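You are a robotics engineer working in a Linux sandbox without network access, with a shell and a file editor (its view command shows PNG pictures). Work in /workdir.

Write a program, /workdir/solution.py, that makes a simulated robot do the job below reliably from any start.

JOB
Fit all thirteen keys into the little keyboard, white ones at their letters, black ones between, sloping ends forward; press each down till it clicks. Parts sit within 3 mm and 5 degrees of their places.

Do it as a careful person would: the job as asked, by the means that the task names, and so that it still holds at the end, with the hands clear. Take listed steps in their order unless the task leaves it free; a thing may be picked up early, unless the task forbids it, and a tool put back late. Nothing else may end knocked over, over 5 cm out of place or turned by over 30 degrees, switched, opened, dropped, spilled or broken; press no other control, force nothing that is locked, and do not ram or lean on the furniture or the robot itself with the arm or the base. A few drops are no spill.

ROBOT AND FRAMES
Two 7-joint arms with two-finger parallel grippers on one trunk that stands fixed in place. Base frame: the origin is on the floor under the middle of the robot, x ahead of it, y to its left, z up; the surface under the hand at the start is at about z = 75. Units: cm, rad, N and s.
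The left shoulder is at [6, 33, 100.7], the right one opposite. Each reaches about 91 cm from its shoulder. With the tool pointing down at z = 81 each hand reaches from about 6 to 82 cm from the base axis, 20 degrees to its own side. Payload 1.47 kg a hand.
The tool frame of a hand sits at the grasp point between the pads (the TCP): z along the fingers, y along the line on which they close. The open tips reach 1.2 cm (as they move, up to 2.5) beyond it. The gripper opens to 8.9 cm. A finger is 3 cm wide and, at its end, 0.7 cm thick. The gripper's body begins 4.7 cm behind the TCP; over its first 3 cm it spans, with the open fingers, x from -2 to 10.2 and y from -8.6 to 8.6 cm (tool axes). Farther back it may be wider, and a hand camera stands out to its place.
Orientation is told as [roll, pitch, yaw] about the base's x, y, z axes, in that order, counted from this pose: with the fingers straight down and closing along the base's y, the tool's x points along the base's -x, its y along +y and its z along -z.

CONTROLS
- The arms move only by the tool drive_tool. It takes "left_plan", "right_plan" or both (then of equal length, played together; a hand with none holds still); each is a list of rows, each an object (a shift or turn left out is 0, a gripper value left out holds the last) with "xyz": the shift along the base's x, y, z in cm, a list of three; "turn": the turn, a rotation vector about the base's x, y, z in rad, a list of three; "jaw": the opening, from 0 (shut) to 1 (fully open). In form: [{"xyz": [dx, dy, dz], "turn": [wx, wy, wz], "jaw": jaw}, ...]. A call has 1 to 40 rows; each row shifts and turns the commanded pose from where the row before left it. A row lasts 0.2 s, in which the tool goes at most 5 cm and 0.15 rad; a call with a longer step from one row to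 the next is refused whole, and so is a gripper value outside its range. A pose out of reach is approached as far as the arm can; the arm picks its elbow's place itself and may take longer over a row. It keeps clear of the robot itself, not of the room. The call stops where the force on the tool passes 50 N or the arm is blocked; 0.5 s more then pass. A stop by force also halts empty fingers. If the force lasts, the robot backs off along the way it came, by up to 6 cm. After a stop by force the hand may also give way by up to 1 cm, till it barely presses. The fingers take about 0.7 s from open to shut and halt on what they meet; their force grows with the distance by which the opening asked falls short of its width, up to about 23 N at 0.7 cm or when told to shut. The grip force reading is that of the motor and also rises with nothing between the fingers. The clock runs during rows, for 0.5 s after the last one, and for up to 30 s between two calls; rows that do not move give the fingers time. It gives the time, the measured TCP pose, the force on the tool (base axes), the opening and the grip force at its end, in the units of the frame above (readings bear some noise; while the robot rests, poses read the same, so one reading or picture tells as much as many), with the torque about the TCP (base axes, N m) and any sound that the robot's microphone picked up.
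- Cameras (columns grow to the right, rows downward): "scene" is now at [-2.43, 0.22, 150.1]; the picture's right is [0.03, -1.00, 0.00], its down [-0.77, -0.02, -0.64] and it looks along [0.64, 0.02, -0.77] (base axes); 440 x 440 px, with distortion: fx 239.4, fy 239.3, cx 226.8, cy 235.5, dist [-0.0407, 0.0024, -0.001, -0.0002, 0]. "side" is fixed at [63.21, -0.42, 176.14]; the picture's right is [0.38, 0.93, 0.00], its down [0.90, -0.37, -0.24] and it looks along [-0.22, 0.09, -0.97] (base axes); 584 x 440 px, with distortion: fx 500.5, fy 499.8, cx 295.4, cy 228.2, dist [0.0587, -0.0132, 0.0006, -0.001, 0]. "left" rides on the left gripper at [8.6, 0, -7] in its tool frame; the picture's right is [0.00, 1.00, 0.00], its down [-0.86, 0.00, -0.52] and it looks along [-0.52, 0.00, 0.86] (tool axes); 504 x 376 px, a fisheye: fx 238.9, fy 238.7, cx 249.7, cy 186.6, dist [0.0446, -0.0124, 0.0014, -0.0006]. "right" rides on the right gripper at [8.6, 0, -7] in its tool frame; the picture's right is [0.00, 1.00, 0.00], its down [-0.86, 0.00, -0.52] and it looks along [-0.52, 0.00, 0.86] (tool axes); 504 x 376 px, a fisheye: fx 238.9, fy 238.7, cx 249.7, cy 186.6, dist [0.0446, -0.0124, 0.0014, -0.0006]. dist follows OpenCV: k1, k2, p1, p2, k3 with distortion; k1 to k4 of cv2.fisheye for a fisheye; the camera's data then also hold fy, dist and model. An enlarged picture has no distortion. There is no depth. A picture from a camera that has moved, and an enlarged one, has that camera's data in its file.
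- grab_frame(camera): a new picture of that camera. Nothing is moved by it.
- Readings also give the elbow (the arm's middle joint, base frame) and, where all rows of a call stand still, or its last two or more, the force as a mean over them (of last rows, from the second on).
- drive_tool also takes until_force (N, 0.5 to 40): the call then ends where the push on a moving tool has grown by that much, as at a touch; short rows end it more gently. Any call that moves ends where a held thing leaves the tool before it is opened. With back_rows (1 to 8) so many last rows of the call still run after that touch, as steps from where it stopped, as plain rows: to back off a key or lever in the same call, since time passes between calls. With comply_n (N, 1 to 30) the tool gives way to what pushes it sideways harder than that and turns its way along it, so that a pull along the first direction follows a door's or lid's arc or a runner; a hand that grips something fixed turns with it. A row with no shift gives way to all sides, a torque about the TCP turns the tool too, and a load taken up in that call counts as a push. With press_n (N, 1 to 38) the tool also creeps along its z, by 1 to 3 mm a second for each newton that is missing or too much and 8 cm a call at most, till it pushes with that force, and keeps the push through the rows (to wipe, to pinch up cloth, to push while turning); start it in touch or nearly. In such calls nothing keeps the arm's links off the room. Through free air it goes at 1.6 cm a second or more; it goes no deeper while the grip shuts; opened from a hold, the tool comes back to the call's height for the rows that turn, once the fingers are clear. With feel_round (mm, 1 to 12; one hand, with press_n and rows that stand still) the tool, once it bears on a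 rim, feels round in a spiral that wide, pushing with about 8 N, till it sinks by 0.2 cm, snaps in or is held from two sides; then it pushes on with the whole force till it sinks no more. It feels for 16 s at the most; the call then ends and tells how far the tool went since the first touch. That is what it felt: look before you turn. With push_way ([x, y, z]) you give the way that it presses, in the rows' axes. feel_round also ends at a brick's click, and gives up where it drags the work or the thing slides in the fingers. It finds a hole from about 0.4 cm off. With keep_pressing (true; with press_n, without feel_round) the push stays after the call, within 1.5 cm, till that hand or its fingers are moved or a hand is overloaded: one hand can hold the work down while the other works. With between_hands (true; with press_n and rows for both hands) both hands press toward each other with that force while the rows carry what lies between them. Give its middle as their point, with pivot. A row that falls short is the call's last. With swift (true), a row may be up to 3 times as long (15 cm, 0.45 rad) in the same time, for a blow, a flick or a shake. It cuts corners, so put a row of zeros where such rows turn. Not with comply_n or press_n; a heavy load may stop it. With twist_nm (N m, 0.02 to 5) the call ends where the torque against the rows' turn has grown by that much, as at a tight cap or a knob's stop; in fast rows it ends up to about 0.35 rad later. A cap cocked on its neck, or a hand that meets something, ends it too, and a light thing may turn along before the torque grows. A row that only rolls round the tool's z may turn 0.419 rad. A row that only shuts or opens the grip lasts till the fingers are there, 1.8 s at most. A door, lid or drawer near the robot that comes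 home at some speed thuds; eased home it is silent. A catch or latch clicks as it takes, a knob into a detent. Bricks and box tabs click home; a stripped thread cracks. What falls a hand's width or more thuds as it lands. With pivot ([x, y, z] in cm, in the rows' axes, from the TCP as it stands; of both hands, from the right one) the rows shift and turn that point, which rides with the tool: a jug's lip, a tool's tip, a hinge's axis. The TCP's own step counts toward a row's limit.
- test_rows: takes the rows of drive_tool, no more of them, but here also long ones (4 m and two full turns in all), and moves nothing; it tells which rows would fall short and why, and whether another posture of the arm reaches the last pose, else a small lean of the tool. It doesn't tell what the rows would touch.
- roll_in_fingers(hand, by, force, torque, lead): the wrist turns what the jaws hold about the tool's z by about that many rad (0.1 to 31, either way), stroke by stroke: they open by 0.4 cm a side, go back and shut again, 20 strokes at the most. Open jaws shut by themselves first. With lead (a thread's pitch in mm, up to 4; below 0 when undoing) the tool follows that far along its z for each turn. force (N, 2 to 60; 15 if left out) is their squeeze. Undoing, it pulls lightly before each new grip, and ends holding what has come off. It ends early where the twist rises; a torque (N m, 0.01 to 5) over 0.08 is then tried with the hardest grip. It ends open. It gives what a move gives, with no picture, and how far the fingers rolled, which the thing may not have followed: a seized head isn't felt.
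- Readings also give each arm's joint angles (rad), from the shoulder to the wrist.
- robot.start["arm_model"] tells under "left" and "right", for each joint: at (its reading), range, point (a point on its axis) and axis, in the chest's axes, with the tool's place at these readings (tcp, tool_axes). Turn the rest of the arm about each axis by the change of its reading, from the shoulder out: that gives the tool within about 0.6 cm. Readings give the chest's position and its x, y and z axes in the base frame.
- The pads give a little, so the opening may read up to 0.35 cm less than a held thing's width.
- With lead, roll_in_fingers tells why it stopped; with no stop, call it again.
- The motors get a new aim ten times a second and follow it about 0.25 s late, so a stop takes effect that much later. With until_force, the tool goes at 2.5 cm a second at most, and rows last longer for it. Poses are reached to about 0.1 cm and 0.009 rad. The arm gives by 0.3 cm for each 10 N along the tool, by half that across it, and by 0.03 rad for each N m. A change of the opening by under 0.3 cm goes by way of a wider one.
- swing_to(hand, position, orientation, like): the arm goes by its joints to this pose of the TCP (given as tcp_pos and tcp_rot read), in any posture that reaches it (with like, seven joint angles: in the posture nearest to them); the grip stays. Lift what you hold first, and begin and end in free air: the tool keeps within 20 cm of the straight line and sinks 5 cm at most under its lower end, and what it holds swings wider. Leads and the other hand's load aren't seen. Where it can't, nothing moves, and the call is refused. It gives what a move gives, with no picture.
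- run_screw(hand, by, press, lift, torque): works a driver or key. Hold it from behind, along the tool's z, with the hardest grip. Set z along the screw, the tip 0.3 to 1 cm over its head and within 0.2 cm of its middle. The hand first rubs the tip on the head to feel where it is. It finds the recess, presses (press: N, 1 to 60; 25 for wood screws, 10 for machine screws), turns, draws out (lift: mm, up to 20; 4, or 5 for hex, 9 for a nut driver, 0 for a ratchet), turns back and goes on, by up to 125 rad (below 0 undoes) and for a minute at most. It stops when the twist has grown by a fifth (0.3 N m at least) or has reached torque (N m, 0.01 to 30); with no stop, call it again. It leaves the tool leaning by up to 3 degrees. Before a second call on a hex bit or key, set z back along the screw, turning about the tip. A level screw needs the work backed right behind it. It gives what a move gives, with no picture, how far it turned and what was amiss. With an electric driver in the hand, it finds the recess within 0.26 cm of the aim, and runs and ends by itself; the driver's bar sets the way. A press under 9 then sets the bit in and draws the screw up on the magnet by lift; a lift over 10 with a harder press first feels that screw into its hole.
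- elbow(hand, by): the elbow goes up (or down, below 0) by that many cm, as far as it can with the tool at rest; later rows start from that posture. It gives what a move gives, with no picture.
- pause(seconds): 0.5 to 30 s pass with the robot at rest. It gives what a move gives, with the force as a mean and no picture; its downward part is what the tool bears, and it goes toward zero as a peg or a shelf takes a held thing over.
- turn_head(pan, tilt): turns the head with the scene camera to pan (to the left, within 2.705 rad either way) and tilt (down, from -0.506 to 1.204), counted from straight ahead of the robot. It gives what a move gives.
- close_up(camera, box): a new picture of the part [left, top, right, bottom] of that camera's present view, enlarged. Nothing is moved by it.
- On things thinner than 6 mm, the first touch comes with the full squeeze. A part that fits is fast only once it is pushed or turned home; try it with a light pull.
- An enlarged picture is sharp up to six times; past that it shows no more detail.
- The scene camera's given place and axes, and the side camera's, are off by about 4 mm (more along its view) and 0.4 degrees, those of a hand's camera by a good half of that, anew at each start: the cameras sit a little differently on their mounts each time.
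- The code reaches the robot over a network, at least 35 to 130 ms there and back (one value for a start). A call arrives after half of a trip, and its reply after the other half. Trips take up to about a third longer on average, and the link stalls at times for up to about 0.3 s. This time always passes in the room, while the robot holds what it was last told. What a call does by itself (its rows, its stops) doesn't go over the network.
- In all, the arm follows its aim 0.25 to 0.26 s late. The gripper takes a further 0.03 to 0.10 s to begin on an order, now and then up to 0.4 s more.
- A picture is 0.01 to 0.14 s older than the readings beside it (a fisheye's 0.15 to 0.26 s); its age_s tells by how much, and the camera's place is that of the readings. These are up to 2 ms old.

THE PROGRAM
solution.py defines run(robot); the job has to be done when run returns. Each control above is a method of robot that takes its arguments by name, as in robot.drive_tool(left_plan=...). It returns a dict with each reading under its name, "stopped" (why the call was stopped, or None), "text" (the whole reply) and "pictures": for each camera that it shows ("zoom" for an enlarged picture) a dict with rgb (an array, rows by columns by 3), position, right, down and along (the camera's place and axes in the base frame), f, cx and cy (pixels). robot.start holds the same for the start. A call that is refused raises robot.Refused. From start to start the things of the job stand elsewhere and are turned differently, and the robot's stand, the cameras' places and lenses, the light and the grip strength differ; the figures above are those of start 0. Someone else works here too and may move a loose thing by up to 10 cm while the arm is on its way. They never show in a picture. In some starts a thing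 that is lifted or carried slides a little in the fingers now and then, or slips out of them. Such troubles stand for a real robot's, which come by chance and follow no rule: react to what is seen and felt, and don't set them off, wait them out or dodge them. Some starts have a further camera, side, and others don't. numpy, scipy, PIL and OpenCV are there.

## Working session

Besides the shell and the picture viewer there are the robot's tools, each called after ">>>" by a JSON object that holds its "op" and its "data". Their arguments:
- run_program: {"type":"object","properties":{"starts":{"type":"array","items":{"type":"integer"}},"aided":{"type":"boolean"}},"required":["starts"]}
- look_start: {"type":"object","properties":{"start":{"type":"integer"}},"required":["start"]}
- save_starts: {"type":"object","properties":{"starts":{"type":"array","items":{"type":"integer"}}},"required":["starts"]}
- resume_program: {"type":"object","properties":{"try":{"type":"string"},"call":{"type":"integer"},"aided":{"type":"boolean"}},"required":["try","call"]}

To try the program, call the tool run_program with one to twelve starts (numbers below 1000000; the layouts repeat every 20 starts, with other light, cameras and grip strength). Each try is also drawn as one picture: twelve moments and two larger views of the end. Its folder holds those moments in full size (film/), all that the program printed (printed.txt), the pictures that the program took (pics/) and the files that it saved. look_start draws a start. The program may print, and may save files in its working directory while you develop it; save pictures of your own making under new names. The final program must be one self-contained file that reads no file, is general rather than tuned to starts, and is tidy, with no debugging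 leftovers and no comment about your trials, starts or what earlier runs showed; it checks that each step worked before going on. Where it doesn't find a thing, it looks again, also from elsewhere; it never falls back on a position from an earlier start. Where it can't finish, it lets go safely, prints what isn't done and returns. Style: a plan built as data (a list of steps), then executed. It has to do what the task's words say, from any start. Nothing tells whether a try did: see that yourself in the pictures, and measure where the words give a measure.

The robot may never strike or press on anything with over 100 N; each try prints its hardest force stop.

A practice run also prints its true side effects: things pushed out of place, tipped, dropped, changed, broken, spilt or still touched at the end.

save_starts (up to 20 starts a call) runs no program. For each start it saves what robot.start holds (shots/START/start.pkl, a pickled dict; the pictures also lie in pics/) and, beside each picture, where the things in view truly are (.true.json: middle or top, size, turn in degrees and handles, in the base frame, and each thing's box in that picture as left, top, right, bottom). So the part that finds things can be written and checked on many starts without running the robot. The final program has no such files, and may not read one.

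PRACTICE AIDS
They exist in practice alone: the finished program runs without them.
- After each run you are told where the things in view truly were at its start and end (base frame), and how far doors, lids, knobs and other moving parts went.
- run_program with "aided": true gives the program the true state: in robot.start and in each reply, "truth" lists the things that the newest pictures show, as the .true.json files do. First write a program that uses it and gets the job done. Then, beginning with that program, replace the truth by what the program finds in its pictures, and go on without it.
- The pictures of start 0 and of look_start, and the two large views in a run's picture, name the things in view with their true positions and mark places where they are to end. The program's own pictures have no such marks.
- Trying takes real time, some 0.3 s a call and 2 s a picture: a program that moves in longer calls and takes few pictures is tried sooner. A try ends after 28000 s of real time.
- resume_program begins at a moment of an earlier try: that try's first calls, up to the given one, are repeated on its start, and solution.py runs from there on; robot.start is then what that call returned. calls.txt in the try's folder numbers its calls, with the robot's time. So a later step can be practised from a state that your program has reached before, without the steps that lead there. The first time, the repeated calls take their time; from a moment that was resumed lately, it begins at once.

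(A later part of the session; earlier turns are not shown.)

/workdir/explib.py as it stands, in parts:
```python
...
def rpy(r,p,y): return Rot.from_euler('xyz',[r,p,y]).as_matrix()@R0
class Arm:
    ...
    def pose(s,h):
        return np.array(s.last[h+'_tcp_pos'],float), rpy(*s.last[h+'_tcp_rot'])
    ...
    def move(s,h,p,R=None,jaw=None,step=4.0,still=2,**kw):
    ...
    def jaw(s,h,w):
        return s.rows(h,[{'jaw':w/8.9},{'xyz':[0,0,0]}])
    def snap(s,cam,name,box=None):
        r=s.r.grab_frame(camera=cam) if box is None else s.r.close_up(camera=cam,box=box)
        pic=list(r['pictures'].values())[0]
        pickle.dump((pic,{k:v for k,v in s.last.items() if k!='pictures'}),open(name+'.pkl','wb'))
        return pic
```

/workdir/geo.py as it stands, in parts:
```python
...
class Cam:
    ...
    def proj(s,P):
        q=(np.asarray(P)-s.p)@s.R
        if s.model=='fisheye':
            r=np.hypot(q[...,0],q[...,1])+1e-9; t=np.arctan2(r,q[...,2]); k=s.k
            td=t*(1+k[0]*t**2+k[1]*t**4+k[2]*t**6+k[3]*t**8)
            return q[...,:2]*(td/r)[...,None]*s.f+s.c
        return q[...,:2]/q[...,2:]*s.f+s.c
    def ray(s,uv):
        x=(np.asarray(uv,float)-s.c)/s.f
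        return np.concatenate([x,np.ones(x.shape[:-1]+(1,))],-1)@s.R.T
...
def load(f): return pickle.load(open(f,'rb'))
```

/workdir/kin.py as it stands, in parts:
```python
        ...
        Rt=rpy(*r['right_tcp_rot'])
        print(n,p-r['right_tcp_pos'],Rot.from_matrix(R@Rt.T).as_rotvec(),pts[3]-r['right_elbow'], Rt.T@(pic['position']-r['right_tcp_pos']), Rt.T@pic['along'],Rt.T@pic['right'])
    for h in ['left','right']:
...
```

View /workdir/view/ortho.png

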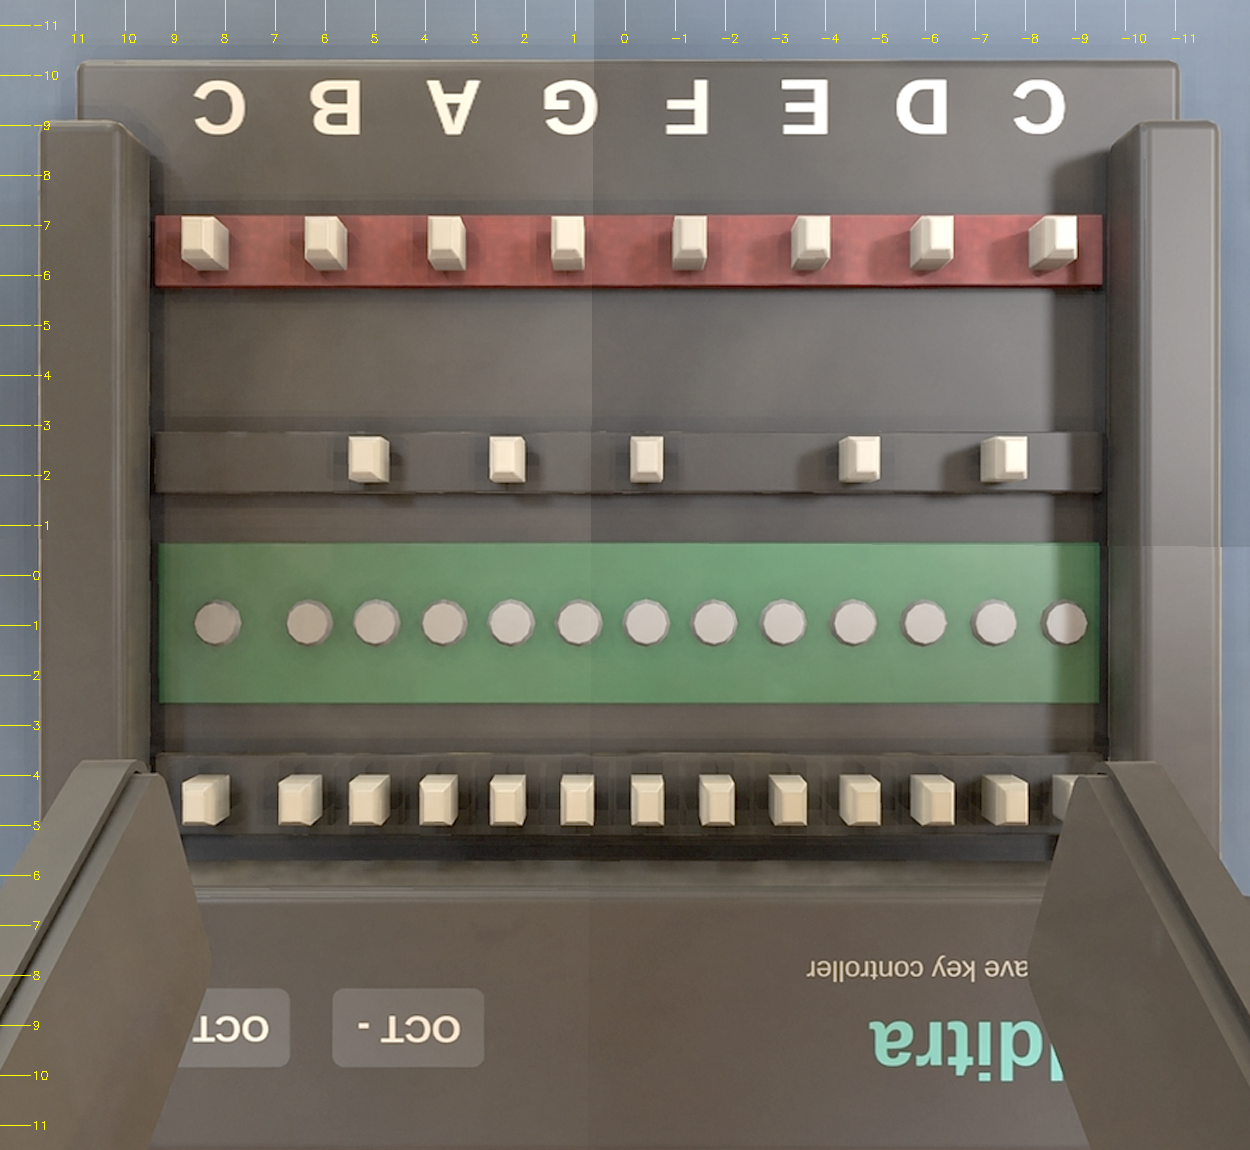

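```bash
cd /workdir; cat > edge0.py <<'E'
from geo import *
def loft_v(rings):
    return np.array([p for x0,x1,y0,y1,z in rings for p in ((x0,y0,z),(x1,y0,z),(x1,y1,z),(x0,y1,z))],float)
def topo(n):
    faces=[(3,2,1,0),tuple(4*(n-1)+i for i in range(4))]+[(4*k+i,4*k+(i+1)%4,4*k+4+(i+1)%4,4*k+4+i) for k in range(n-1) for i in range(4)]
    ed={}
    for fi,f in enumerate(faces):
        for a,b in zip(f,f[1:]+f[:1]): ed.setdefault((min(a,b),max(a,b)),[]).append(fi)
    return np.array(faces),np.array([k+tuple(v) for k,v in ed.items()])
def planes(V):
    F,E=topo(len(V)//4)
    n=np.cross(V[F[:,2]]-V[F[:,0]],V[F[:,3]]-V[F[:,1]]); n/=np.linalg.norm(n,axis=1)[:,None]
    return n,(n*V[F[:,0]]).sum(1),E
def hits(V,o,d,tmax):
    n,c,_=planes(V); den=d@n.T; t=(c-n@o)/np.where(np.abs(den)<1e-12,1e-12,den)
    t0=np.where(den<0,t,-np.inf).max(1); t1=np.where(den>=0,t,np.inf).min(1)
    return (t0<t1)&(t0<tmax)&(t1>0)
def samples(c,solids,targets,own,step=0.15,end=0.06):
    out=[]
    for si in targets:
        V=solids[si]; n,d,E=planes(V); front=n@c.p>d
        for a,b,f,g in E:
            if front[f]==front[g]: continue
            L=np.linalg.norm(V[b]-V[a])
            if L<2*end+0.02: continue
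            k=max(1,int((L-2*end)/step)); 
            for t in (end+(np.arange(k)+.5)*(L-2*end)/k)/L: out.append((si,a,b,t))
    if not out: return None
    S=np.array(out); si,a,b=S[:,:3].T.astype(int); t=S[:,3:]
    A=np.array([solids[i][j] for i,j in zip(si,a)]); B=np.array([solids[i][j] for i,j in zip(si,b)]); P=A+(B-A)*t
    uv=c.proj(P); T=c.proj(P+(B-A)*1e-3)-uv; T/=np.linalg.norm(T,axis=1)[:,None]; N=np.c_[T[:,1],-T[:,0]]
    cen=c.proj(np.array([solids[i].mean(0) for i in si])); N*=np.sign(((uv-cen)*N).sum(1))[:,None]
    h,w=c.rgb.shape[:2]
    ok=(uv[:,0]>12)&(uv[:,0]<w-12)&(uv[:,1]>12)&(uv[:,1]<h-12)&((P-c.p)@c.R[:,2]>1)
    depth=(P-c.p)@c.R[:,2]
    din=c.ray(uv-2*N); dout=c.ray(uv+3*N)
    for j,V in enumerate(solids):
        ok&=~(hits(V,c.p,din,depth-0.1)&(si!=j))
        ok&=~hits(V,c.p,dout,np.inf if j in own else depth-0.1)
    return si[ok],a[ok],b[ok],t[ok],uv[ok],N[ok]
def measure(img,uv,N,R,sign):
    s=np.arange(-R-2,R+2.01,0.5)
    Q=(uv[:,None]+s[None,:,None]*N[:,None]).astype(np.float32)
    pr=cv2.remap(img,Q[...,0],Q[...,1],cv2.INTER_CUBIC)
    g=sign*(pr[:,4:]-pr[:,:-4]); m=(pr[:,4:]+pr[:,:-4])/2
    sc=g/(m+15)**0.7
    i=np.clip(sc[:,2:-2].argmax(1)+2,2,g.shape[1]-3); r=np.arange(len(i))
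    w=np.maximum(np.stack([g[r,i+k] for k in range(-2,3)],1),0)**2+1e-9
    off=s[2:-2][i]+0.5*(w*np.arange(-2,3)).sum(1)/w.sum(1)
    return off,g[r,i]/(m[r,i]+10)
def fit(views,build,x,names,prior=None,Rs=(8,5,3,3),minc=0.2,verbose=True):
    # views: (cam,img,sign); build(x,k)->solids,targets,own
    x=np.array(x,float); x0=x.copy()
    for R in Rs:
        data=[]
        for k,(c,img,sign) in enumerate(views):
            solids,targets,own=build(x,k); S=samples(c,solids,targets,own)
            if S is None or len(S[0])==0: continue
            si,a,b,t,uv,N=S; off,con=measure(img,uv,N,R,sign); ok=con>minc
            if ok.sum(): data.append((k,si[ok],a[ok],b[ok],t[ok],(uv+N*off[:,None])[ok],N[ok]))
        def res(x):
            r=[]
            for k,si,a,b,t,uv,N in data:
                solids=build(x,k)[0]; o=np.cumsum([0]+[len(v) for v in solids]); V=np.vstack(solids)
                P=V[o[si]+a]*(1-t)+V[o[si]+b]*t
                r.append(((views[k][0].proj(P)-uv)*N).sum(1))
            return np.r_[np.concatenate(r),(x-x0)/(prior if prior is not None else 1)]
        s=least_squares(res,x,loss='cauchy',f_scale=0.7,max_nfev=15); x=s.x
    r=res(x)
    if verbose: print(len(r),'mad px',np.median(np.abs(r)),{n:round(float(v),3) for n,v in zip(names,x)})
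    return x,data
def overlay(c,solids,targets,own,gamma=0.6,sc=2):
    im=cv2.resize((255*(c.rgb/255.)**gamma).astype(np.uint8),None,fx=sc,fy=sc,interpolation=cv2.INTER_CUBIC)
    S=samples(c,solids,targets,own,0.08,0.02)
    if S is not None:
        for u in S[4]: cv2.circle(im,tuple(np.round((u+.5)*sc-.5).astype(int)),1,(255,0,0),-1)
    return im
E
cat > fitkb.py <<'E'
from edge0 import *
files=sorted(glob.glob('runs/004_start0/v?1_?.pkl'))+sorted(glob.glob('runs/003_start0/kb_*_?.pkl'))
fix=np.load('fix0.npy')
cams=[Cam(load(f)[0],fix) for f in files]
names='u0 yaw vw vb vr zb zt w l ch cz pitch'.split()
x0=[-0.08,0,-6.5,-2.3,4.45,77.7,78.7,0.62,0.85,0.12,0.25,2.35]
def W(V,u0=0,yaw=0):
    c,s=np.cos(yaw),np.sin(yaw); u=c*V[:,0]-s*V[:,1]+u0; v=s*V[:,0]+c*V[:,1]
    return np.c_[49.8+v,3-u,V[:,2]]
def build(x,k):
    u0,yaw,vw,vb,vr,zb,zt,w,l,ch,cz,pitch=x
    rear=[-4*pitch+(i+.5)*pitch*7/12 for i in range(12)]+[3.5*pitch]
    P=[((i-3.5)*pitch,vw) for i in range(8)]+[(rear[i],vb) for i in (1,3,6,8,10)]+[(u,vr) for u in rear]
    V=loft_v([(-w/2,w/2,-l/2,l/2,zb),(-w/2,w/2,-l/2,l/2,zt-cz),(-w/2+ch,w/2-ch,-l/2+ch,l/2-ch,zt)])
    S=[W(V+[u,v,0],u0,yaw) for u,v in P]
    return S,range(len(S)),range(len(S))
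views=[(c,c.rgb[...,1].astype(np.float32),-1) for c in cams]
x,d=fit(views,build,x0,names,Rs=(5,3,2))
cv2.imwrite('view/a.png',np.hstack([overlay(cams[k],*build(x,k)) for k in (8,12)])[...,::-1])
names='u0 uo ui vf zt vh vr zh vfront zl'.split()
def build2(x,k):
    u0,uo,ui,vf,zt,vh,vr,zh,vfront,zl=x
    S=[loft_v([(ui,uo,vf,vh,76),(ui,uo,vf,vh,zt)]),loft_v([(-uo,-ui,vf,vh,76),(-uo,-ui,vf,vh,zt)]),loft_v([(-uo,uo,vh,vr,76),(-uo,uo,vh,vr,zh)]),loft_v([(-uo,uo,vfront,vr,76),(-uo,uo,vfront,vr,zl)])]
    return [W(V,u0) for V in S],range(4),range(4)
views=[(c,np.clip(50+2*(c.rgb[...,2].astype(np.float32)-c.rgb[...,0]),0,255),1) for c in cams+[Cam(load(f)[0],fix) for f in sorted(glob.glob('runs/004_start0/v?0_?.pkl'))]]
x,d=fit(views,build2,[-0.08,11.1,9.5,-8.4,79,5.7,10.5,79.8,-10.4,77.45],names,Rs=(10,5,3))
cv2.imwrite('view/b.png',np.vstack([np.hstack([overlay(cams[k],*build2(x,k),sc=1) for k in ks]) for ks in [(0,1,2,3),(4,5,6,7),(12,13,16,17)]])[...,::-1])
E
time python3 fitkb.py
```

```text
3497 mad px 0.9113312375584008 {'u0': -0.018, 'yaw': -0.001, 'vw': -6.442, 'vb': -2.261, 'vr': 4.324, 'zb': 77.765, 'zt': 78.867, 'w': 0.602, 'l': 0.79, 'ch': 0.13, 'cz': 0.232, 'pitch': 2.334}
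3964 mad px 0.35250992865261954 {'u0': -0.069, 'uo': 11.112, 'ui': 9.5, 'vf': -8.58, 'zt': 78.86, 'vh': 5.74, 'vr': 10.479, 'zh': 79.632, 'vfront': -10.396, 'zl': 77.313}
real	0m9.368s
user	0m14.824s
sys	0m0.168s
```

View /workdir/view/a.png

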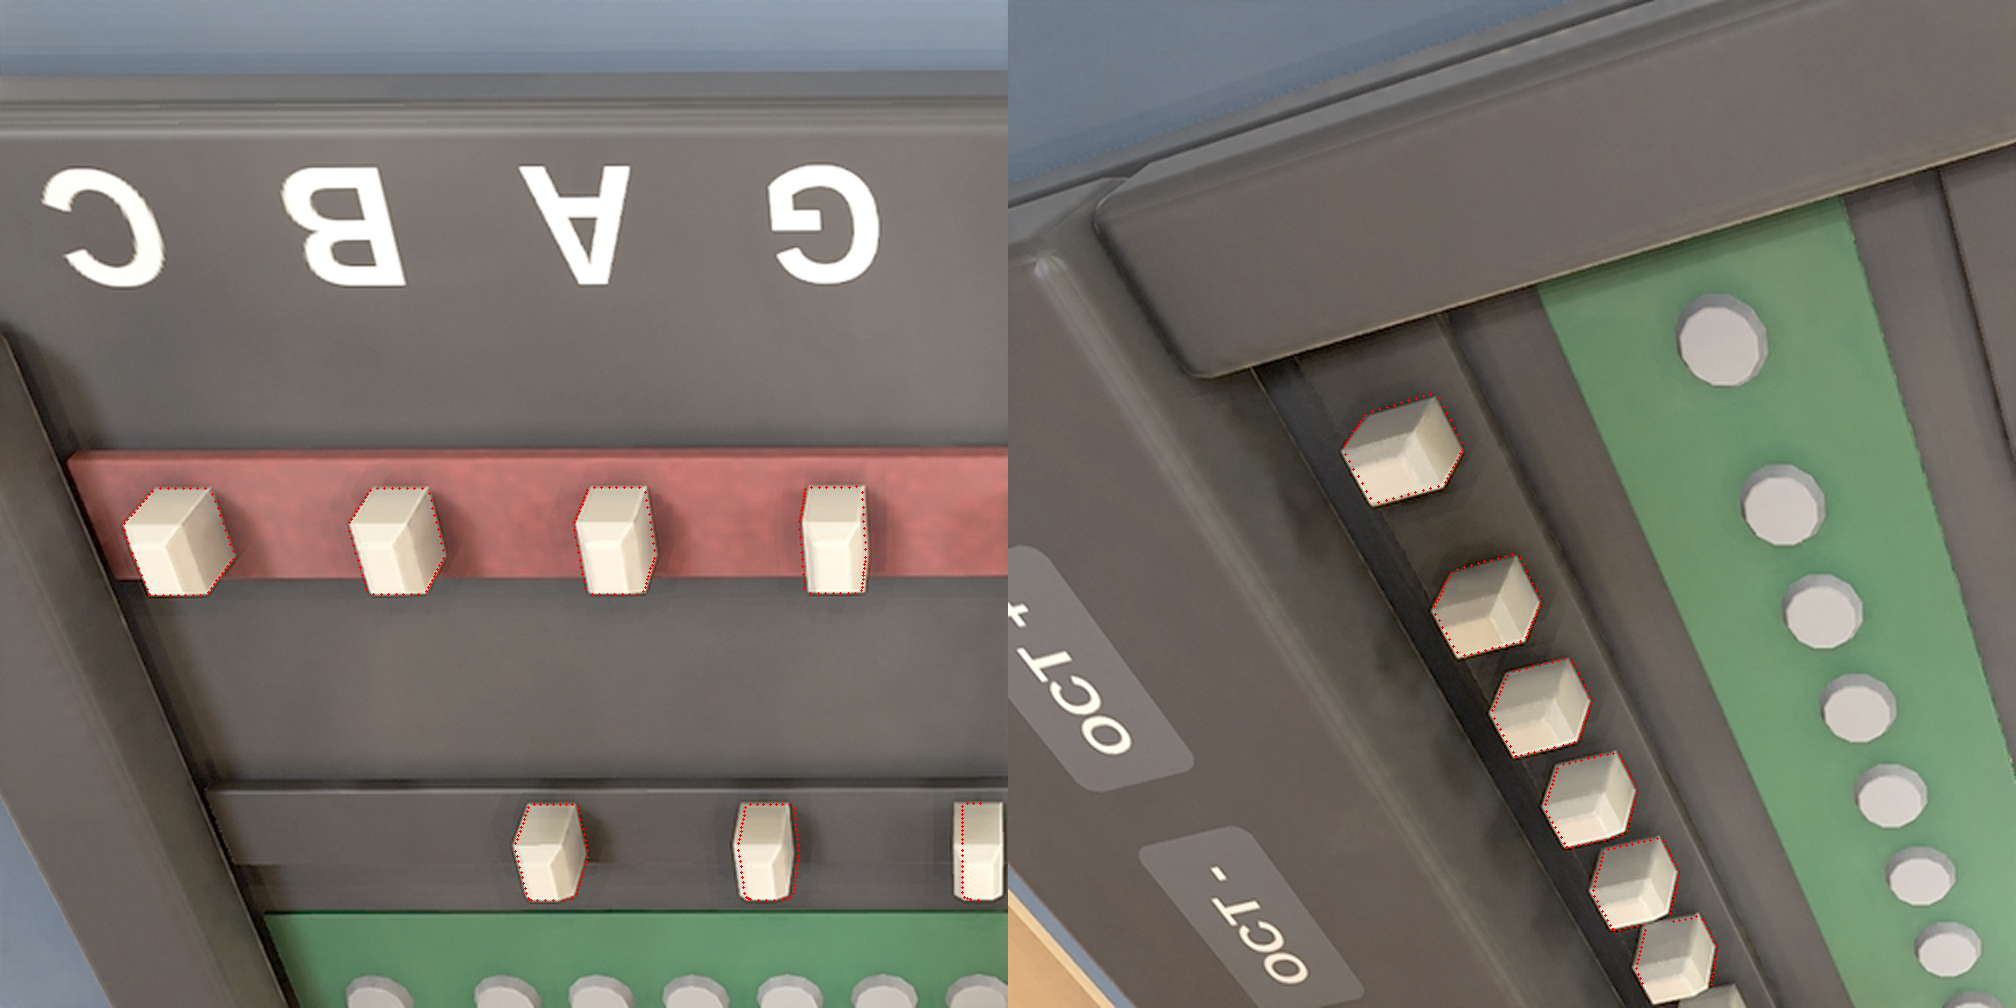

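View /workdir/view/b.png

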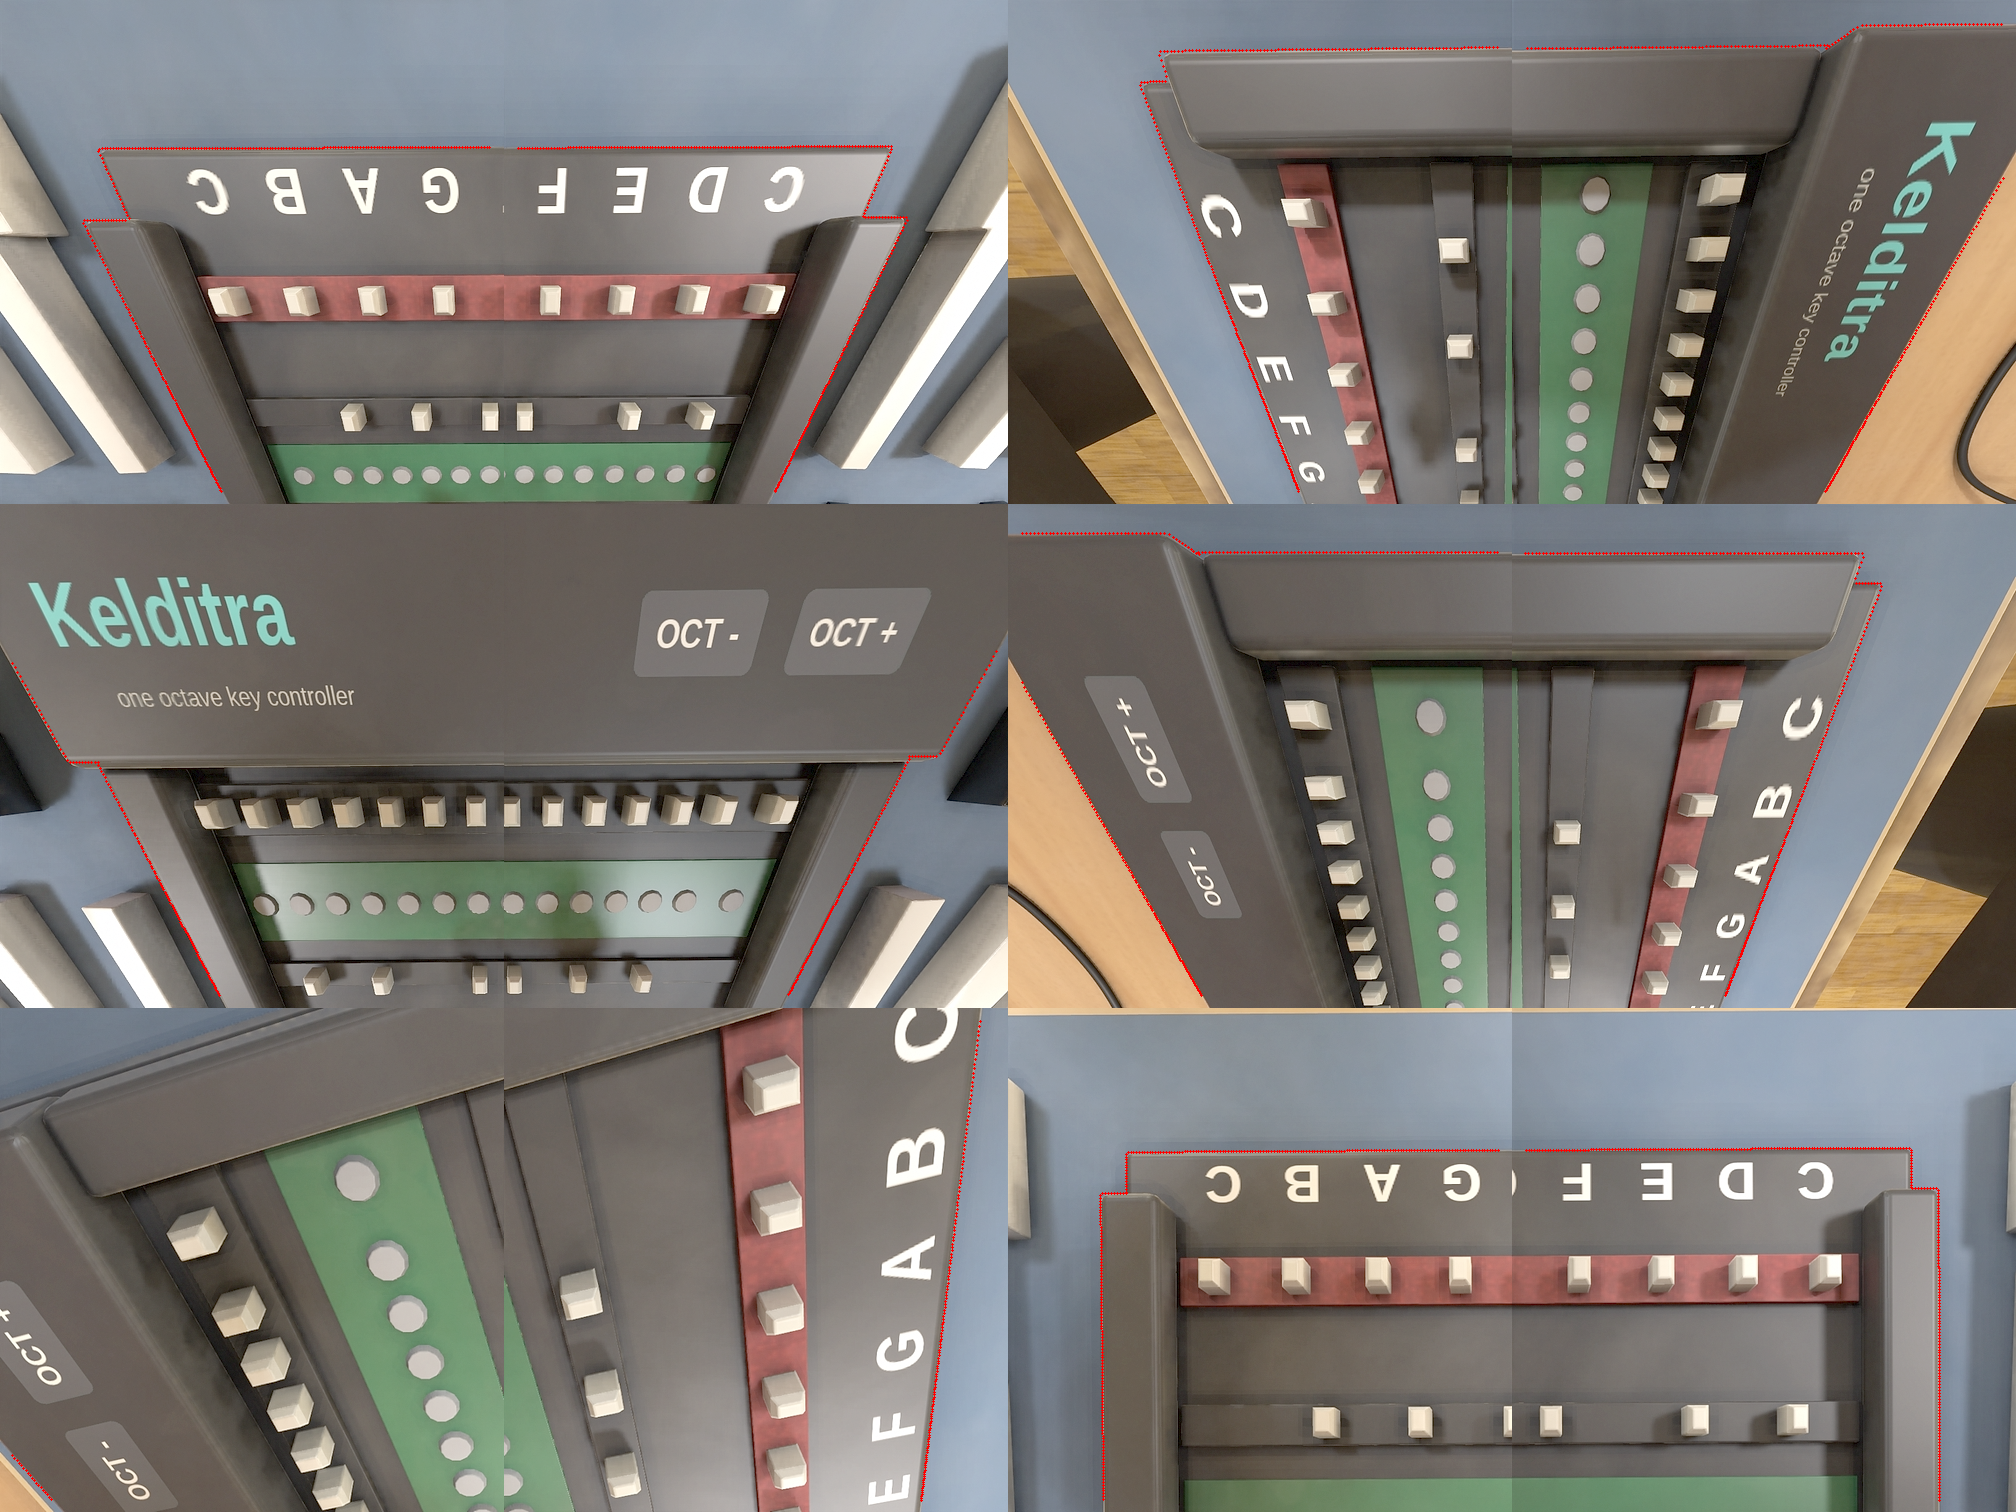

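```bash
cd /workdir; cat > fitkb2.py <<'E'
from edge0 import *
files=sorted(glob.glob('runs/004_start0/v?1_?.pkl'))+sorted(glob.glob('runs/003_start0/kb_*_?.pkl'))
fix=np.load('fix0.npy')
cams=[Cam(load(f)[0],fix) for f in files]
names='yaw vw vb vr zb zt w l ch cz'.split()+[f'w{i}' for i in range(8)]+[f'b{i}' for i in range(5)]+[f'r{i}' for i in range(13)]
p=2.35
rear=[-4*p+(i+.5)*p*3/5 for i in range(5)]+[-p+(i+.5)*p*4/7 for i in range(7)]+[3.5*p]
nom=np.array([(i-3.5)*p for i in range(8)]+[rear[i] for i in (1,3,6,8,10)]+rear)
x0=[0,-6.44,-2.26,4.32,77.75,78.87,0.6,0.8,0.12,0.25]+list(nom-0.07)
def W(V,u0=0,yaw=0):
    c,s=np.cos(yaw),np.sin(yaw); u=c*V[:,0]-s*V[:,1]+u0; v=s*V[:,0]+c*V[:,1]
    return np.c_[49.8+v,3-u,V[:,2]]
def build(x,k):
    yaw,vw,vb,vr,zb,zt,w,l,ch,cz=x[:10]
    P=zip(x[10:],[vw]*8+[vb]*5+[vr]*13)
    V=loft_v([(-w/2,w/2,-l/2,l/2,zb),(-w/2,w/2,-l/2,l/2,zt-cz),(-w/2+ch,w/2-ch,-l/2+ch,l/2-ch,zt)])
    S=[W(V+[u,v,0],0,yaw) for u,v in P]
    return S,range(len(S)),range(len(S))
views=[(c,c.rgb[...,1].astype(np.float32),-1) for c in cams]
x,d=fit(views,build,x0,names,Rs=(4,2))
print(x[10:]-nom)
E
time python3 fitkb2.py
cat > fitunder.py <<'E'
from edge0 import *
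# keys' undersides seen by the left camera: rectify on the plane of the underside
R='runs/004_start0/'
out=[]
for name,h in (('E',1.8),('K',2.9)):
    rows=[]
    for s in ('0','1','2'):
        pic,r=load(R+f'{name}_under{s}.pkl'); c=Cam(pic)
        p=np.array(r['right_tcp_pos']); 
        y=p[1]+(79.11-75.8 if name=='E' else 80.15-75.8)
        X,Z=np.meshgrid(np.arange(-9.5,7,0.0125),np.arange(-2,2,0.0125))
        P=np.stack([p[0]+X,np.full_like(X,y),p[2]+Z],-1); uv=c.proj(P).astype(np.float32)
        im=cv2.remap(c.rgb,uv[...,0],uv[...,1],cv2.INTER_CUBIC); im=(255*(im/255.)**(0.5 if name=='K' else 1)).astype(np.uint8)
        for v in range(-9,7):
            j=int((v+9.5)/0.0125); cv2.line(im,(j,0),(j,20),(255,0,0),1); cv2.putText(im,str(v),(j+2,20),0,0.4,(255,0,0))
        rows.append(im)
    out.append(np.vstack([np.maximum(rows[0],rows[1]*(rows[0].sum(2,keepdims=True)==0)),rows[2]]))
cv2.imwrite('view/a.png',np.vstack(out)[...,::-1].astype(np.uint8))
E
python3 fitunder.py
```

```text
3234 mad px 0.29539858940526964 {'yaw': 0.002, 'vw': -6.449, 'vb': -2.261, 'vr': 4.32, 'zb': 77.785, 'zt': 78.869, 'w': 0.602, 'l': 0.798, 'ch': 0.12, 'cz': 0.243, 'w0': -8.28, 'w1': -5.935, 'w2': -3.593, 'w3': -1.25, 'w4': 1.1, 'w5': 3.444, 'w6': 5.782, 'w7': 8.126, 'b0': -7.332, 'b1': -4.539, 'b2': -0.418, 'b3': 2.27, 'b4': 4.952, 'r0': -8.731, 'r1': -7.331, 'r2': -5.928, 'r3': -4.527, 'r4': -3.133, 'r5': -1.757, 'r6': -0.411, 'r7': 0.934, 'r8': 2.274, 'r9': 3.619, 'r10': 4.962, 'r11': 6.3, 'r12': 8.133}
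[-0.055 -0.06  -0.068 -0.075 -0.075 -0.081 -0.093 -0.099 -0.047 -0.074 -0.082 -0.08  -0.084 -0.036 -0.046 -0.053 -0.062 -0.078 -0.079 -0.076 -0.073 -0.076 -0.074 -0.074 -0.079 -0.092]
real	0m6.474s
user	0m8.157s
sys	0m0.080s
```

View /workdir/view/a.png

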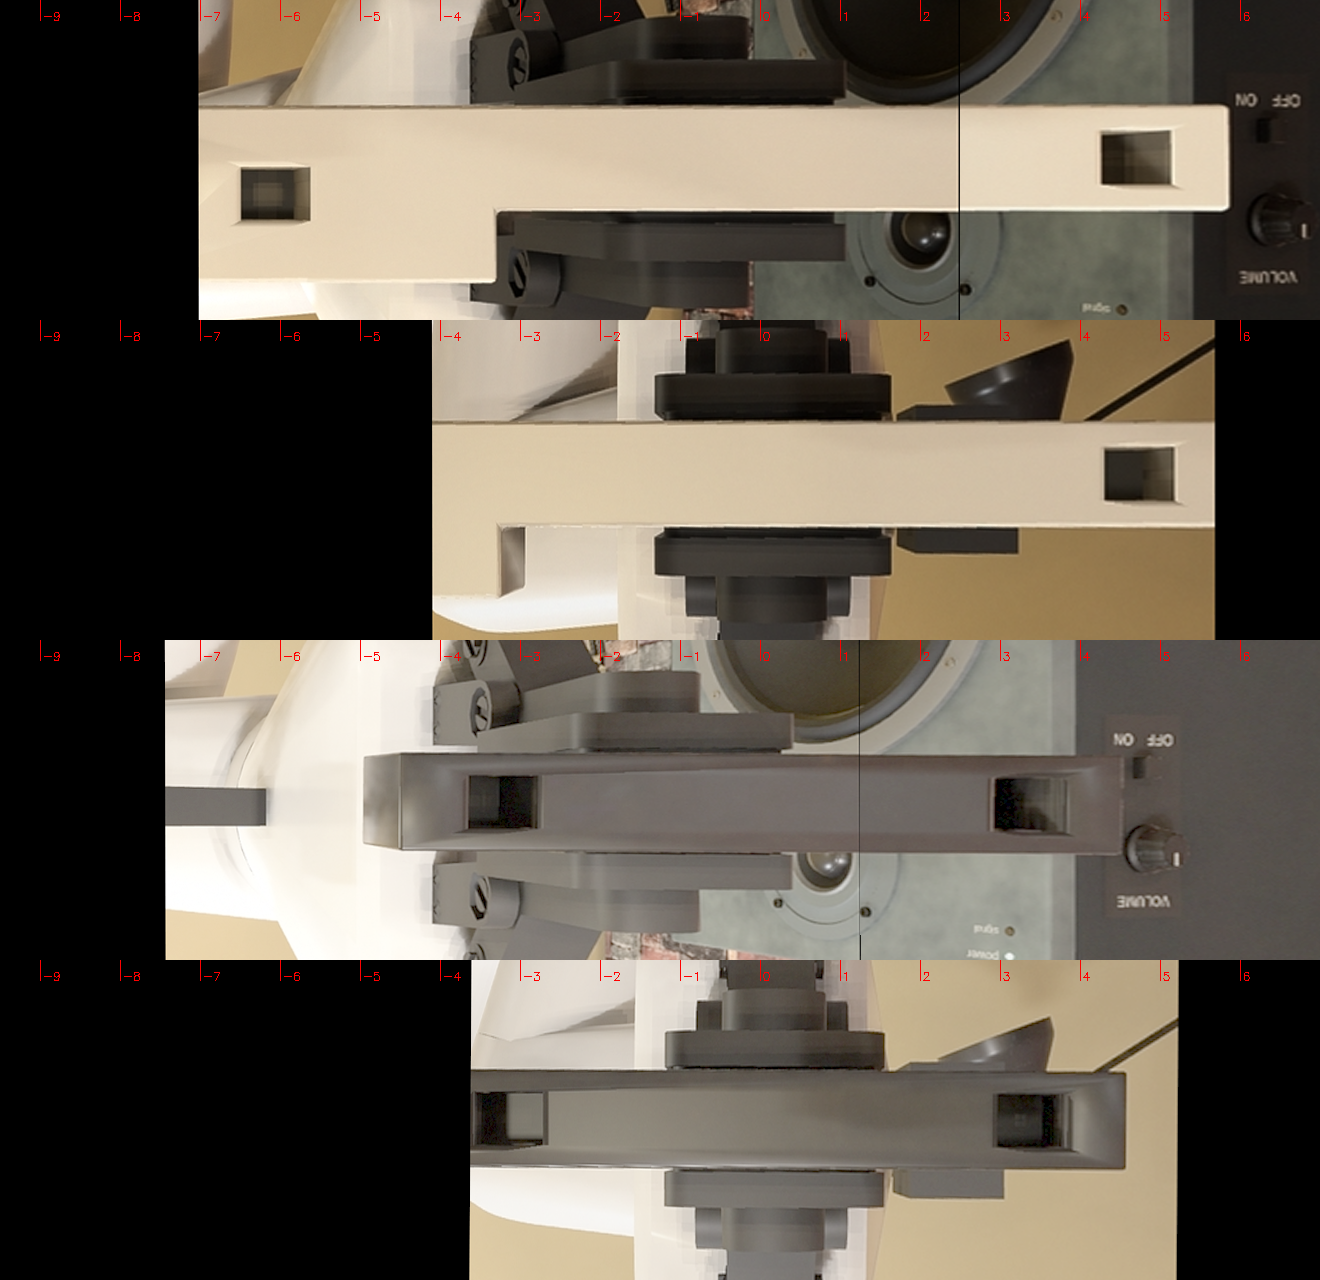

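```bash
cd /workdir; cat > fitw.py <<'E'
from edge0 import *
fix=np.load('fix0.npy')
R='runs/003_start0/'
cams=[Cam(load(f)[0],fix) for f in [R+'wk_top0.pkl',R+'wk_top1.pkl','runs/004_start0/v01_0.pkl']]
p=2.35
rear=[-4*p+(i+.5)*p*3/5 for i in range(5)]+[-p+(i+.5)*p*4/7 for i in range(7)]+[3.5*p]
def place(V,x,y,yaw,z=75.8):
    c,s=np.cos(yaw),np.sin(yaw); return np.c_[x+c*V[:,0]-s*V[:,1],y+s*V[:,0]+c*V[:,1],z+V[:,2]]
names='x y yaw hw t0 t1 L hl H'.split()
for nm,i,k,tw,pos in [('E',2,4,1.31,(43.6,-13,-88)),('C',0,0,1.31,(43.6,-24,-86)),('G',4,7,1.24,(43.6,-29.5,-92))]:
    tc=rear[k]-(i-3.5)*p
    def build(x,k):
        X,Y,yaw,hw,t0,t1,L,hl,H=x
        S=[loft_v([(-hw/2,hw/2,-L/2,-L/2+hl,z) for z in (0,H)]),loft_v([(t0,t1,-L/2+hl-0.01,L/2,z) for z in (0,H)])]
        return [place(V,X,Y,yaw) for V in S],[0,1],[0,1]
    views=[(c,c.rgb[...,0].astype(np.float32),-1) for c in cams]
    print(nm,'nominal tail',tc-tw/2,tc+tw/2)
    x,d=fit(views,build,[pos[0],pos[1],np.radians(pos[2]),2.25,tc-tw/2,tc+tw/2,14,4.8,1.8],names,Rs=(10,5,3),prior=np.array([1,1,1,1,1,1,1,1,.001]))
    print(np.degrees(x[2]))
E
python3 fitw.py
```

```text
E nominal tail -0.1849999999999994 1.1250000000000007
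235 mad px 0.07090314060197267 {'x': 43.658, 'y': -13.02, 'yaw': -1.534, 'hw': 2.179, 't0': -0.183, 't1': 1.093, 'L': 13.869, 'hl': 4.734, 'H': 1.8}
-87.87836643235619
C nominal tail -1.1250000000000007 0.1849999999999994
454 mad px 0.07006668215853357 {'x': 43.677, 'y': -23.955, 'yaw': -1.5, 'hw': 2.216, 't0': -1.114, 't1': 0.201, 'L': 13.871, 'hl': 4.574, 'H': 1.8}
-85.93284607059152
G nominal tail -0.7878571428571429 0.45214285714285707
222 mad px 0.06712493614018883 {'x': 43.699, 'y': -29.426, 'yaw': -1.605, 'hw': 2.186, 't0': -0.754, 't1': 0.414, 'L': 13.89, 'hl': 4.726, 'H': 1.8}
-91.95370945801021
```

```bash
cd /workdir; cat explib.py > solution.py; cat >> solution.py <<'E'
Z={'xyz':[0,0,0]}
def run(robot):
    a=Arm(robot)
    h='right'
    def brief(tag):
        r=a.last; ex=[l for l in r['text'].split('\n') if not any(l.startswith(k) for k in ('time','left_','right_','chest','head','left joints allow','right joints allow'))]
        print(tag,r['time'],r[h+'_tcp_pos'],r[h+'_tcp_rot'],r[h+'_wrist_force'],r[h+'_wrist_torque'],r[h+'_gripper_width'],[e[:110] for e in ex])
    def exact(p,R,jaw=None,n=2):
        a.move(h,p,R,jaw=jaw)
        for i in range(n):
            q,Q=a.pose(h)
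            if np.abs(q-p).max()>0.06 or np.abs(Rot.from_matrix(R@Q.T).as_rotvec()).max()>0.005: a.move(h,p,R)
    a.move('left',[44,35,104])
    a.move(h,[50,0,86],rpy(0,0,0)); brief('q0')
    for ax in range(3):
        for i in range(10):
            d=[0,0,0]; d[ax]=0.025
            a.rows(h,[{'xyz':d},Z]); print('xyz'[ax],a.last[h+'_tcp_pos'],a.last[h+'_tcp_rot'],a.last[h+'_joint angles'])
    for ax in (2,0):
        for i in range(8):
            d=[0,0,0]; d[ax]=-0.002
            a.rows(h,[{'turn':d},Z]); print('r'+'xyz'[ax],a.last[h+'_tcp_pos'],a.last[h+'_tcp_rot'],a.last[h+'_joint angles'])
    # views of black keys
    for k,(p,yaw) in enumerate([([58.5,-19,84],-np.pi/2),([58.5,-24,84],-np.pi/2),([58.5,-19.5,84],-np.pi),([60,-19.5,84],-0.3)]):
        a.move(h,p,rpy(0,0,yaw)); a.snap(h,f'b{k}',[130,60,370,290])
    for name,pos,yaw,top,d,goal in [('E',np.array([44.675,-13.45]),np.radians(2.1),77.6,0.7,np.array([49.32,6.133])),('K',np.array([58.57,-14.45]),np.radians(-4),78.7,1.3,np.array([50.8,7.533]))]:
        R=rpy(0,0,yaw)
        a.move(h,[pos[0],pos[1],86],R,jaw=3/8.9)
        exact(np.r_[pos,top+2.5-d],R); brief('down')
        a.jaw(h,0); brief('grip'); p,_=a.pose(h); off=(p[:2]-pos)@[np.cos(yaw),np.sin(yaw)]; zk=p[2]-75.8
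        a.move(h,[pos[0],pos[1],86],R,step=2)
        a.move(h,[goal[0],goal[1],86],rpy(0,0,0))
        exact(np.r_[goal+[off,0],79.5+zk],rpy(0,0,0)); brief('hover')
        a.snap(h,name+'_hov'); a.snap(h,name+'_hov0',[130,20,370,260]); a.snap(h,name+'_hov1',[180,180,320,330])
        for i in range(22):
            a.rows(h,[{'xyz':[0,0,-0.1]},Z]); brief(f'  h={a.last[h+"_tcp_pos"][2]-zk-77.8:.2f}')
            if a.last[h+'_wrist_force'][2]>6 or (name=='E' and a.last[h+"_tcp_pos"][2]-zk-77.8<0.7): break
        a.jaw(h,1.9); brief('open')
        a.snap(h,name+'_rel',[130,20,370,330])
        p,_=a.pose(h)
        a.move(h,p+[0,0,2.5]); a.jaw(h,0)
        ztop=77.8+top-75.8+2.45
        a.move(h,[p[0]-(0.5 if name=='E' else 0),p[1],ztop+1.3])
        a.move(h,[p[0]-(0.5 if name=='E' else 0),p[1],ztop-0.5],step=0.1,still=0,until_force=2); brief(f'touch h={a.last[h+"_tcp_pos"][2]-ztop:.2f}')
        for i in range(18):
            a.rows(h,[{'xyz':[0,0,-0.1]},Z,Z]); brief(f'  h={a.last[h+"_tcp_pos"][2]-ztop:.2f}')
            if a.last[h+'_wrist_force'][2]>32: break
        a.move(h,[p[0],p[1],86])
        a.snap(h,name+'_done',[100,20,400,300])
E
```

```text
(no output)
```

>>> {"op": "run_program", "data": {"starts": [0], "aided": true}}

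```text
start 0: the program ran to its end; ended at 175 s after 161 calls; force stops 0; side effects: none; picture: runs/005_start0/film.png
truly, at the start (base frame, cm): little keyboard middle [49.8, 3.0, 77.8], turned -90.0 degrees; long piano key middle [43.6, -24.0, 76.7], turned -86.0 degrees; long piano key middle [43.6, 24.5, 76.7], turned -93.0 degrees; long piano key middle [43.6, -13.0, 76.7], turned -88.0 degrees; long piano key middle [45.2, 35.7, 76.7], turned 96.0 degrees; long piano key middle [43.6, -29.5, 76.7], turned -92.0 degrees; long piano key middle [43.6, 19.0, 76.7], turned -92.0 degrees; long piano key middle [43.6, 30.0, 76.7], turned -89.0 degrees; long piano key middle [43.6, -18.5, 76.7], turned -93.0 degrees; short piano key middle [58.5, 30.0, 77.2], turned -85.0 degrees; short piano key middle [58.5, -14.5, 77.2], turned -94.0 degrees; short piano key middle [58.5, 20.5, 77.2], turned -96.0 degrees; short piano key middle [58.5, -19.5, 77.2], turned -87.0 degrees; short piano key middle [58.5, -24.5, 77.2], turned -92.0 degrees; work board middle [49.3, 3.0, 75.4], turned -90.0 degrees; tumbler middle [76.0, -25.0, 79.6], turned -90.0 degrees
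truly, at the end (base frame, cm): little keyboard middle [49.9, 3.0, 77.8], turned -90.0 degrees; long piano key middle [43.6, -24.0, 76.7], turned -86.0 degrees; long piano key middle [43.6, 24.5, 76.7], turned -93.0 degrees; long piano key middle [48.4, 6.6, 78.8], turned -90.0 degrees; long piano key middle [45.2, 35.7, 76.7], turned 96.0 degrees; long piano key middle [43.6, -29.5, 76.7], turned -92.0 degrees; long piano key middle [43.6, 19.0, 76.7], turned -92.0 degrees; long piano key middle [43.6, 30.0, 76.7], turned -89.0 degrees; long piano key middle [43.6, -18.5, 76.7], turned -93.0 degrees; short piano key middle [58.5, 30.0, 77.2], turned -85.0 degrees; short piano key middle [50.8, 7.5, 79.4], turned -90.0 degrees; short piano key middle [58.5, 20.5, 77.2], turned -96.0 degrees; short piano key middle [58.5, -19.5, 77.2], turned -87.0 degrees; short piano key middle [58.5, -24.5, 77.2], turned -92.0 degrees; work board middle [49.3, 3.0, 75.4], turned -90.0 degrees; headphone lead middle [76.5, 11.6, 76.0]
0.81, 7.59, 82.2] [-0.002, 0.0, 0.0] [1.8, -1.4, 2.8] [-0.06, -0.06, 0.0] 1.25 []
  h=0.38 142.7 [50.81, 7.59, 82.2] [-0.002, 0.0, 0.0] [2.4, -0.8, 1.6] [-0.09, -0.07, -0.01] 1.25 []
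  h=0.38 143.6 [50.8, 7.58, 82.2] [0.001, -0.002, 0.0] [3.3, 0.9, 4.5] [-0.03, -0.08, -0.01] 1.25 []
  h=0.38 144.6 [50.8, 7.58, 82.2] [0.0, 0.0, 0.0] [2.1, -0.7, 6.1] [-0.07, -0.06, -0.01] 1.25 []
open 146.1 [50.8, 7.58, 82.21] [-0.002, 0.001, 0.0] [0.1, 0.1, 0.5] [0.0, -0.01, -0.07] 1.88 []
touch h=0.20 152.9 [50.7, 7.53, 83.35] [-0.002, 0.001, 0.0] [-1.0, 0.8, 0.7] [0.01, 0.01, -0.01] 0.0 ['stopped in row 13 (right hand): the force on the tool changed by as much as was asked; the commanded pose now ']
  h=0.20 154.1 [50.72, 7.54, 83.35] [-0.002, 0.001, 0.0] [0.5, -0.5, 1.7] [0.0, 0.04, -0.01] 0.0 []
  h=0.19 155.2 [50.72, 7.52, 83.34] [0.0, 0.001, 0.0] [0.2, 1.5, 3.9] [0.05, 0.01, 0.06] 0.0 []
  h=0.18 156.4 [50.74, 7.56, 83.33] [-0.002, 0.001, 0.0] [-0.7, -0.5, 4.5] [-0.03, 0.04, -0.02] 0.0 []
  h=0.20 157.5 [50.78, 7.6, 83.35] [-0.002, 0.001, 0.0] [-2.1, -1.6, 7.1] [-0.04, 0.1, -0.01] 0.0 []
  h=0.20 158.7 [50.76, 7.58, 83.35] [0.0, 0.0, 0.0] [-1.0, 0.3, 7.6] [-0.02, 0.05, 0.0] 0.0 []
  h=0.10 159.8 [50.75, 7.56, 83.25] [0.0, 0.001, 0.0] [-3.6, -2.5, 9.4] [-0.06, 0.05, 0.01] 0.0 ['heard: snap']
  h=0.10 161.0 [50.75, 7.56, 83.25] [0.002, 0.002, 0.0] [-4.6, -2.2, 11.0] [-0.07, 0.07, 0.0] 0.0 []
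  h=0.10 162.1 [50.76, 7.56, 83.25] [0.0, 0.002, 0.0] [-5.8, -3.8, 13.8] [-0.09, 0.17, 0.01] 0.0 []
  h=0.10 163.2 [50.76, 7.56, 83.25] [0.002, 0.002, 0.0] [-5.1, -2.7, 13.3] [-0.07, 0.11, -0.01] 0.0 []
  h=0.10 164.4 [50.76, 7.56, 83.25] [0.002, 0.0, 0.0] [-3.7, -3.2, 13.1] [-0.03, 0.11, -0.01] 0.0 []
  h=0.10 165.5 [50.76, 7.56, 83.25] [0.002, 0.0, 0.0] [-4.6, -2.8, 16.0] [-0.07, 0.12, 0.02] 0.0 []
  h=0.10 166.7 [50.77, 7.56, 83.25] [0.002, 0.0, 0.0] [-4.6, -3.7, 16.9] [-0.07, 0.17, 0.03] 0.0 []
  h=0.10 167.8 [50.77, 7.57, 83.25] [0.003, 0.0, 0.0] [-4.9, -3.2, 19.2] [-0.11, 0.18, -0.02] 0.0 []
  h=0.09 169.0 [50.78, 7.58, 83.24] [0.003, 0.0, 0.0] [-5.0, -4.2, 18.9] [-0.11, 0.21, 0.0] 0.0 []
  h=0.09 170.2 [50.79, 7.58, 83.24] [0.002, 0.002, 0.0] [-8.5, -5.9, 21.1] [-0.15, 0.22, 0.0] 0.0 []
  h=0.09 171.3 [50.79, 7.59, 83.24] [0.002, 0.0, 0.0] [-7.6, -7.4, 22.3] [-0.17, 0.23, 0.06] 0.0 []
  h=0.09 172.5 [50.8, 7.6, 83.24] [0.002, 0.0, 0.0] [-8.8, -7.4, 25.0] [-0.2, 0.2, 0.05] 0.0 []
  h=0.09 173.6 [50.8, 7.6, 83.24] [0.003, 0.0, 0.0] [-7.8, -6.6, 25.5] [-0.18, 0.24, 0.01] 0.0 []
```

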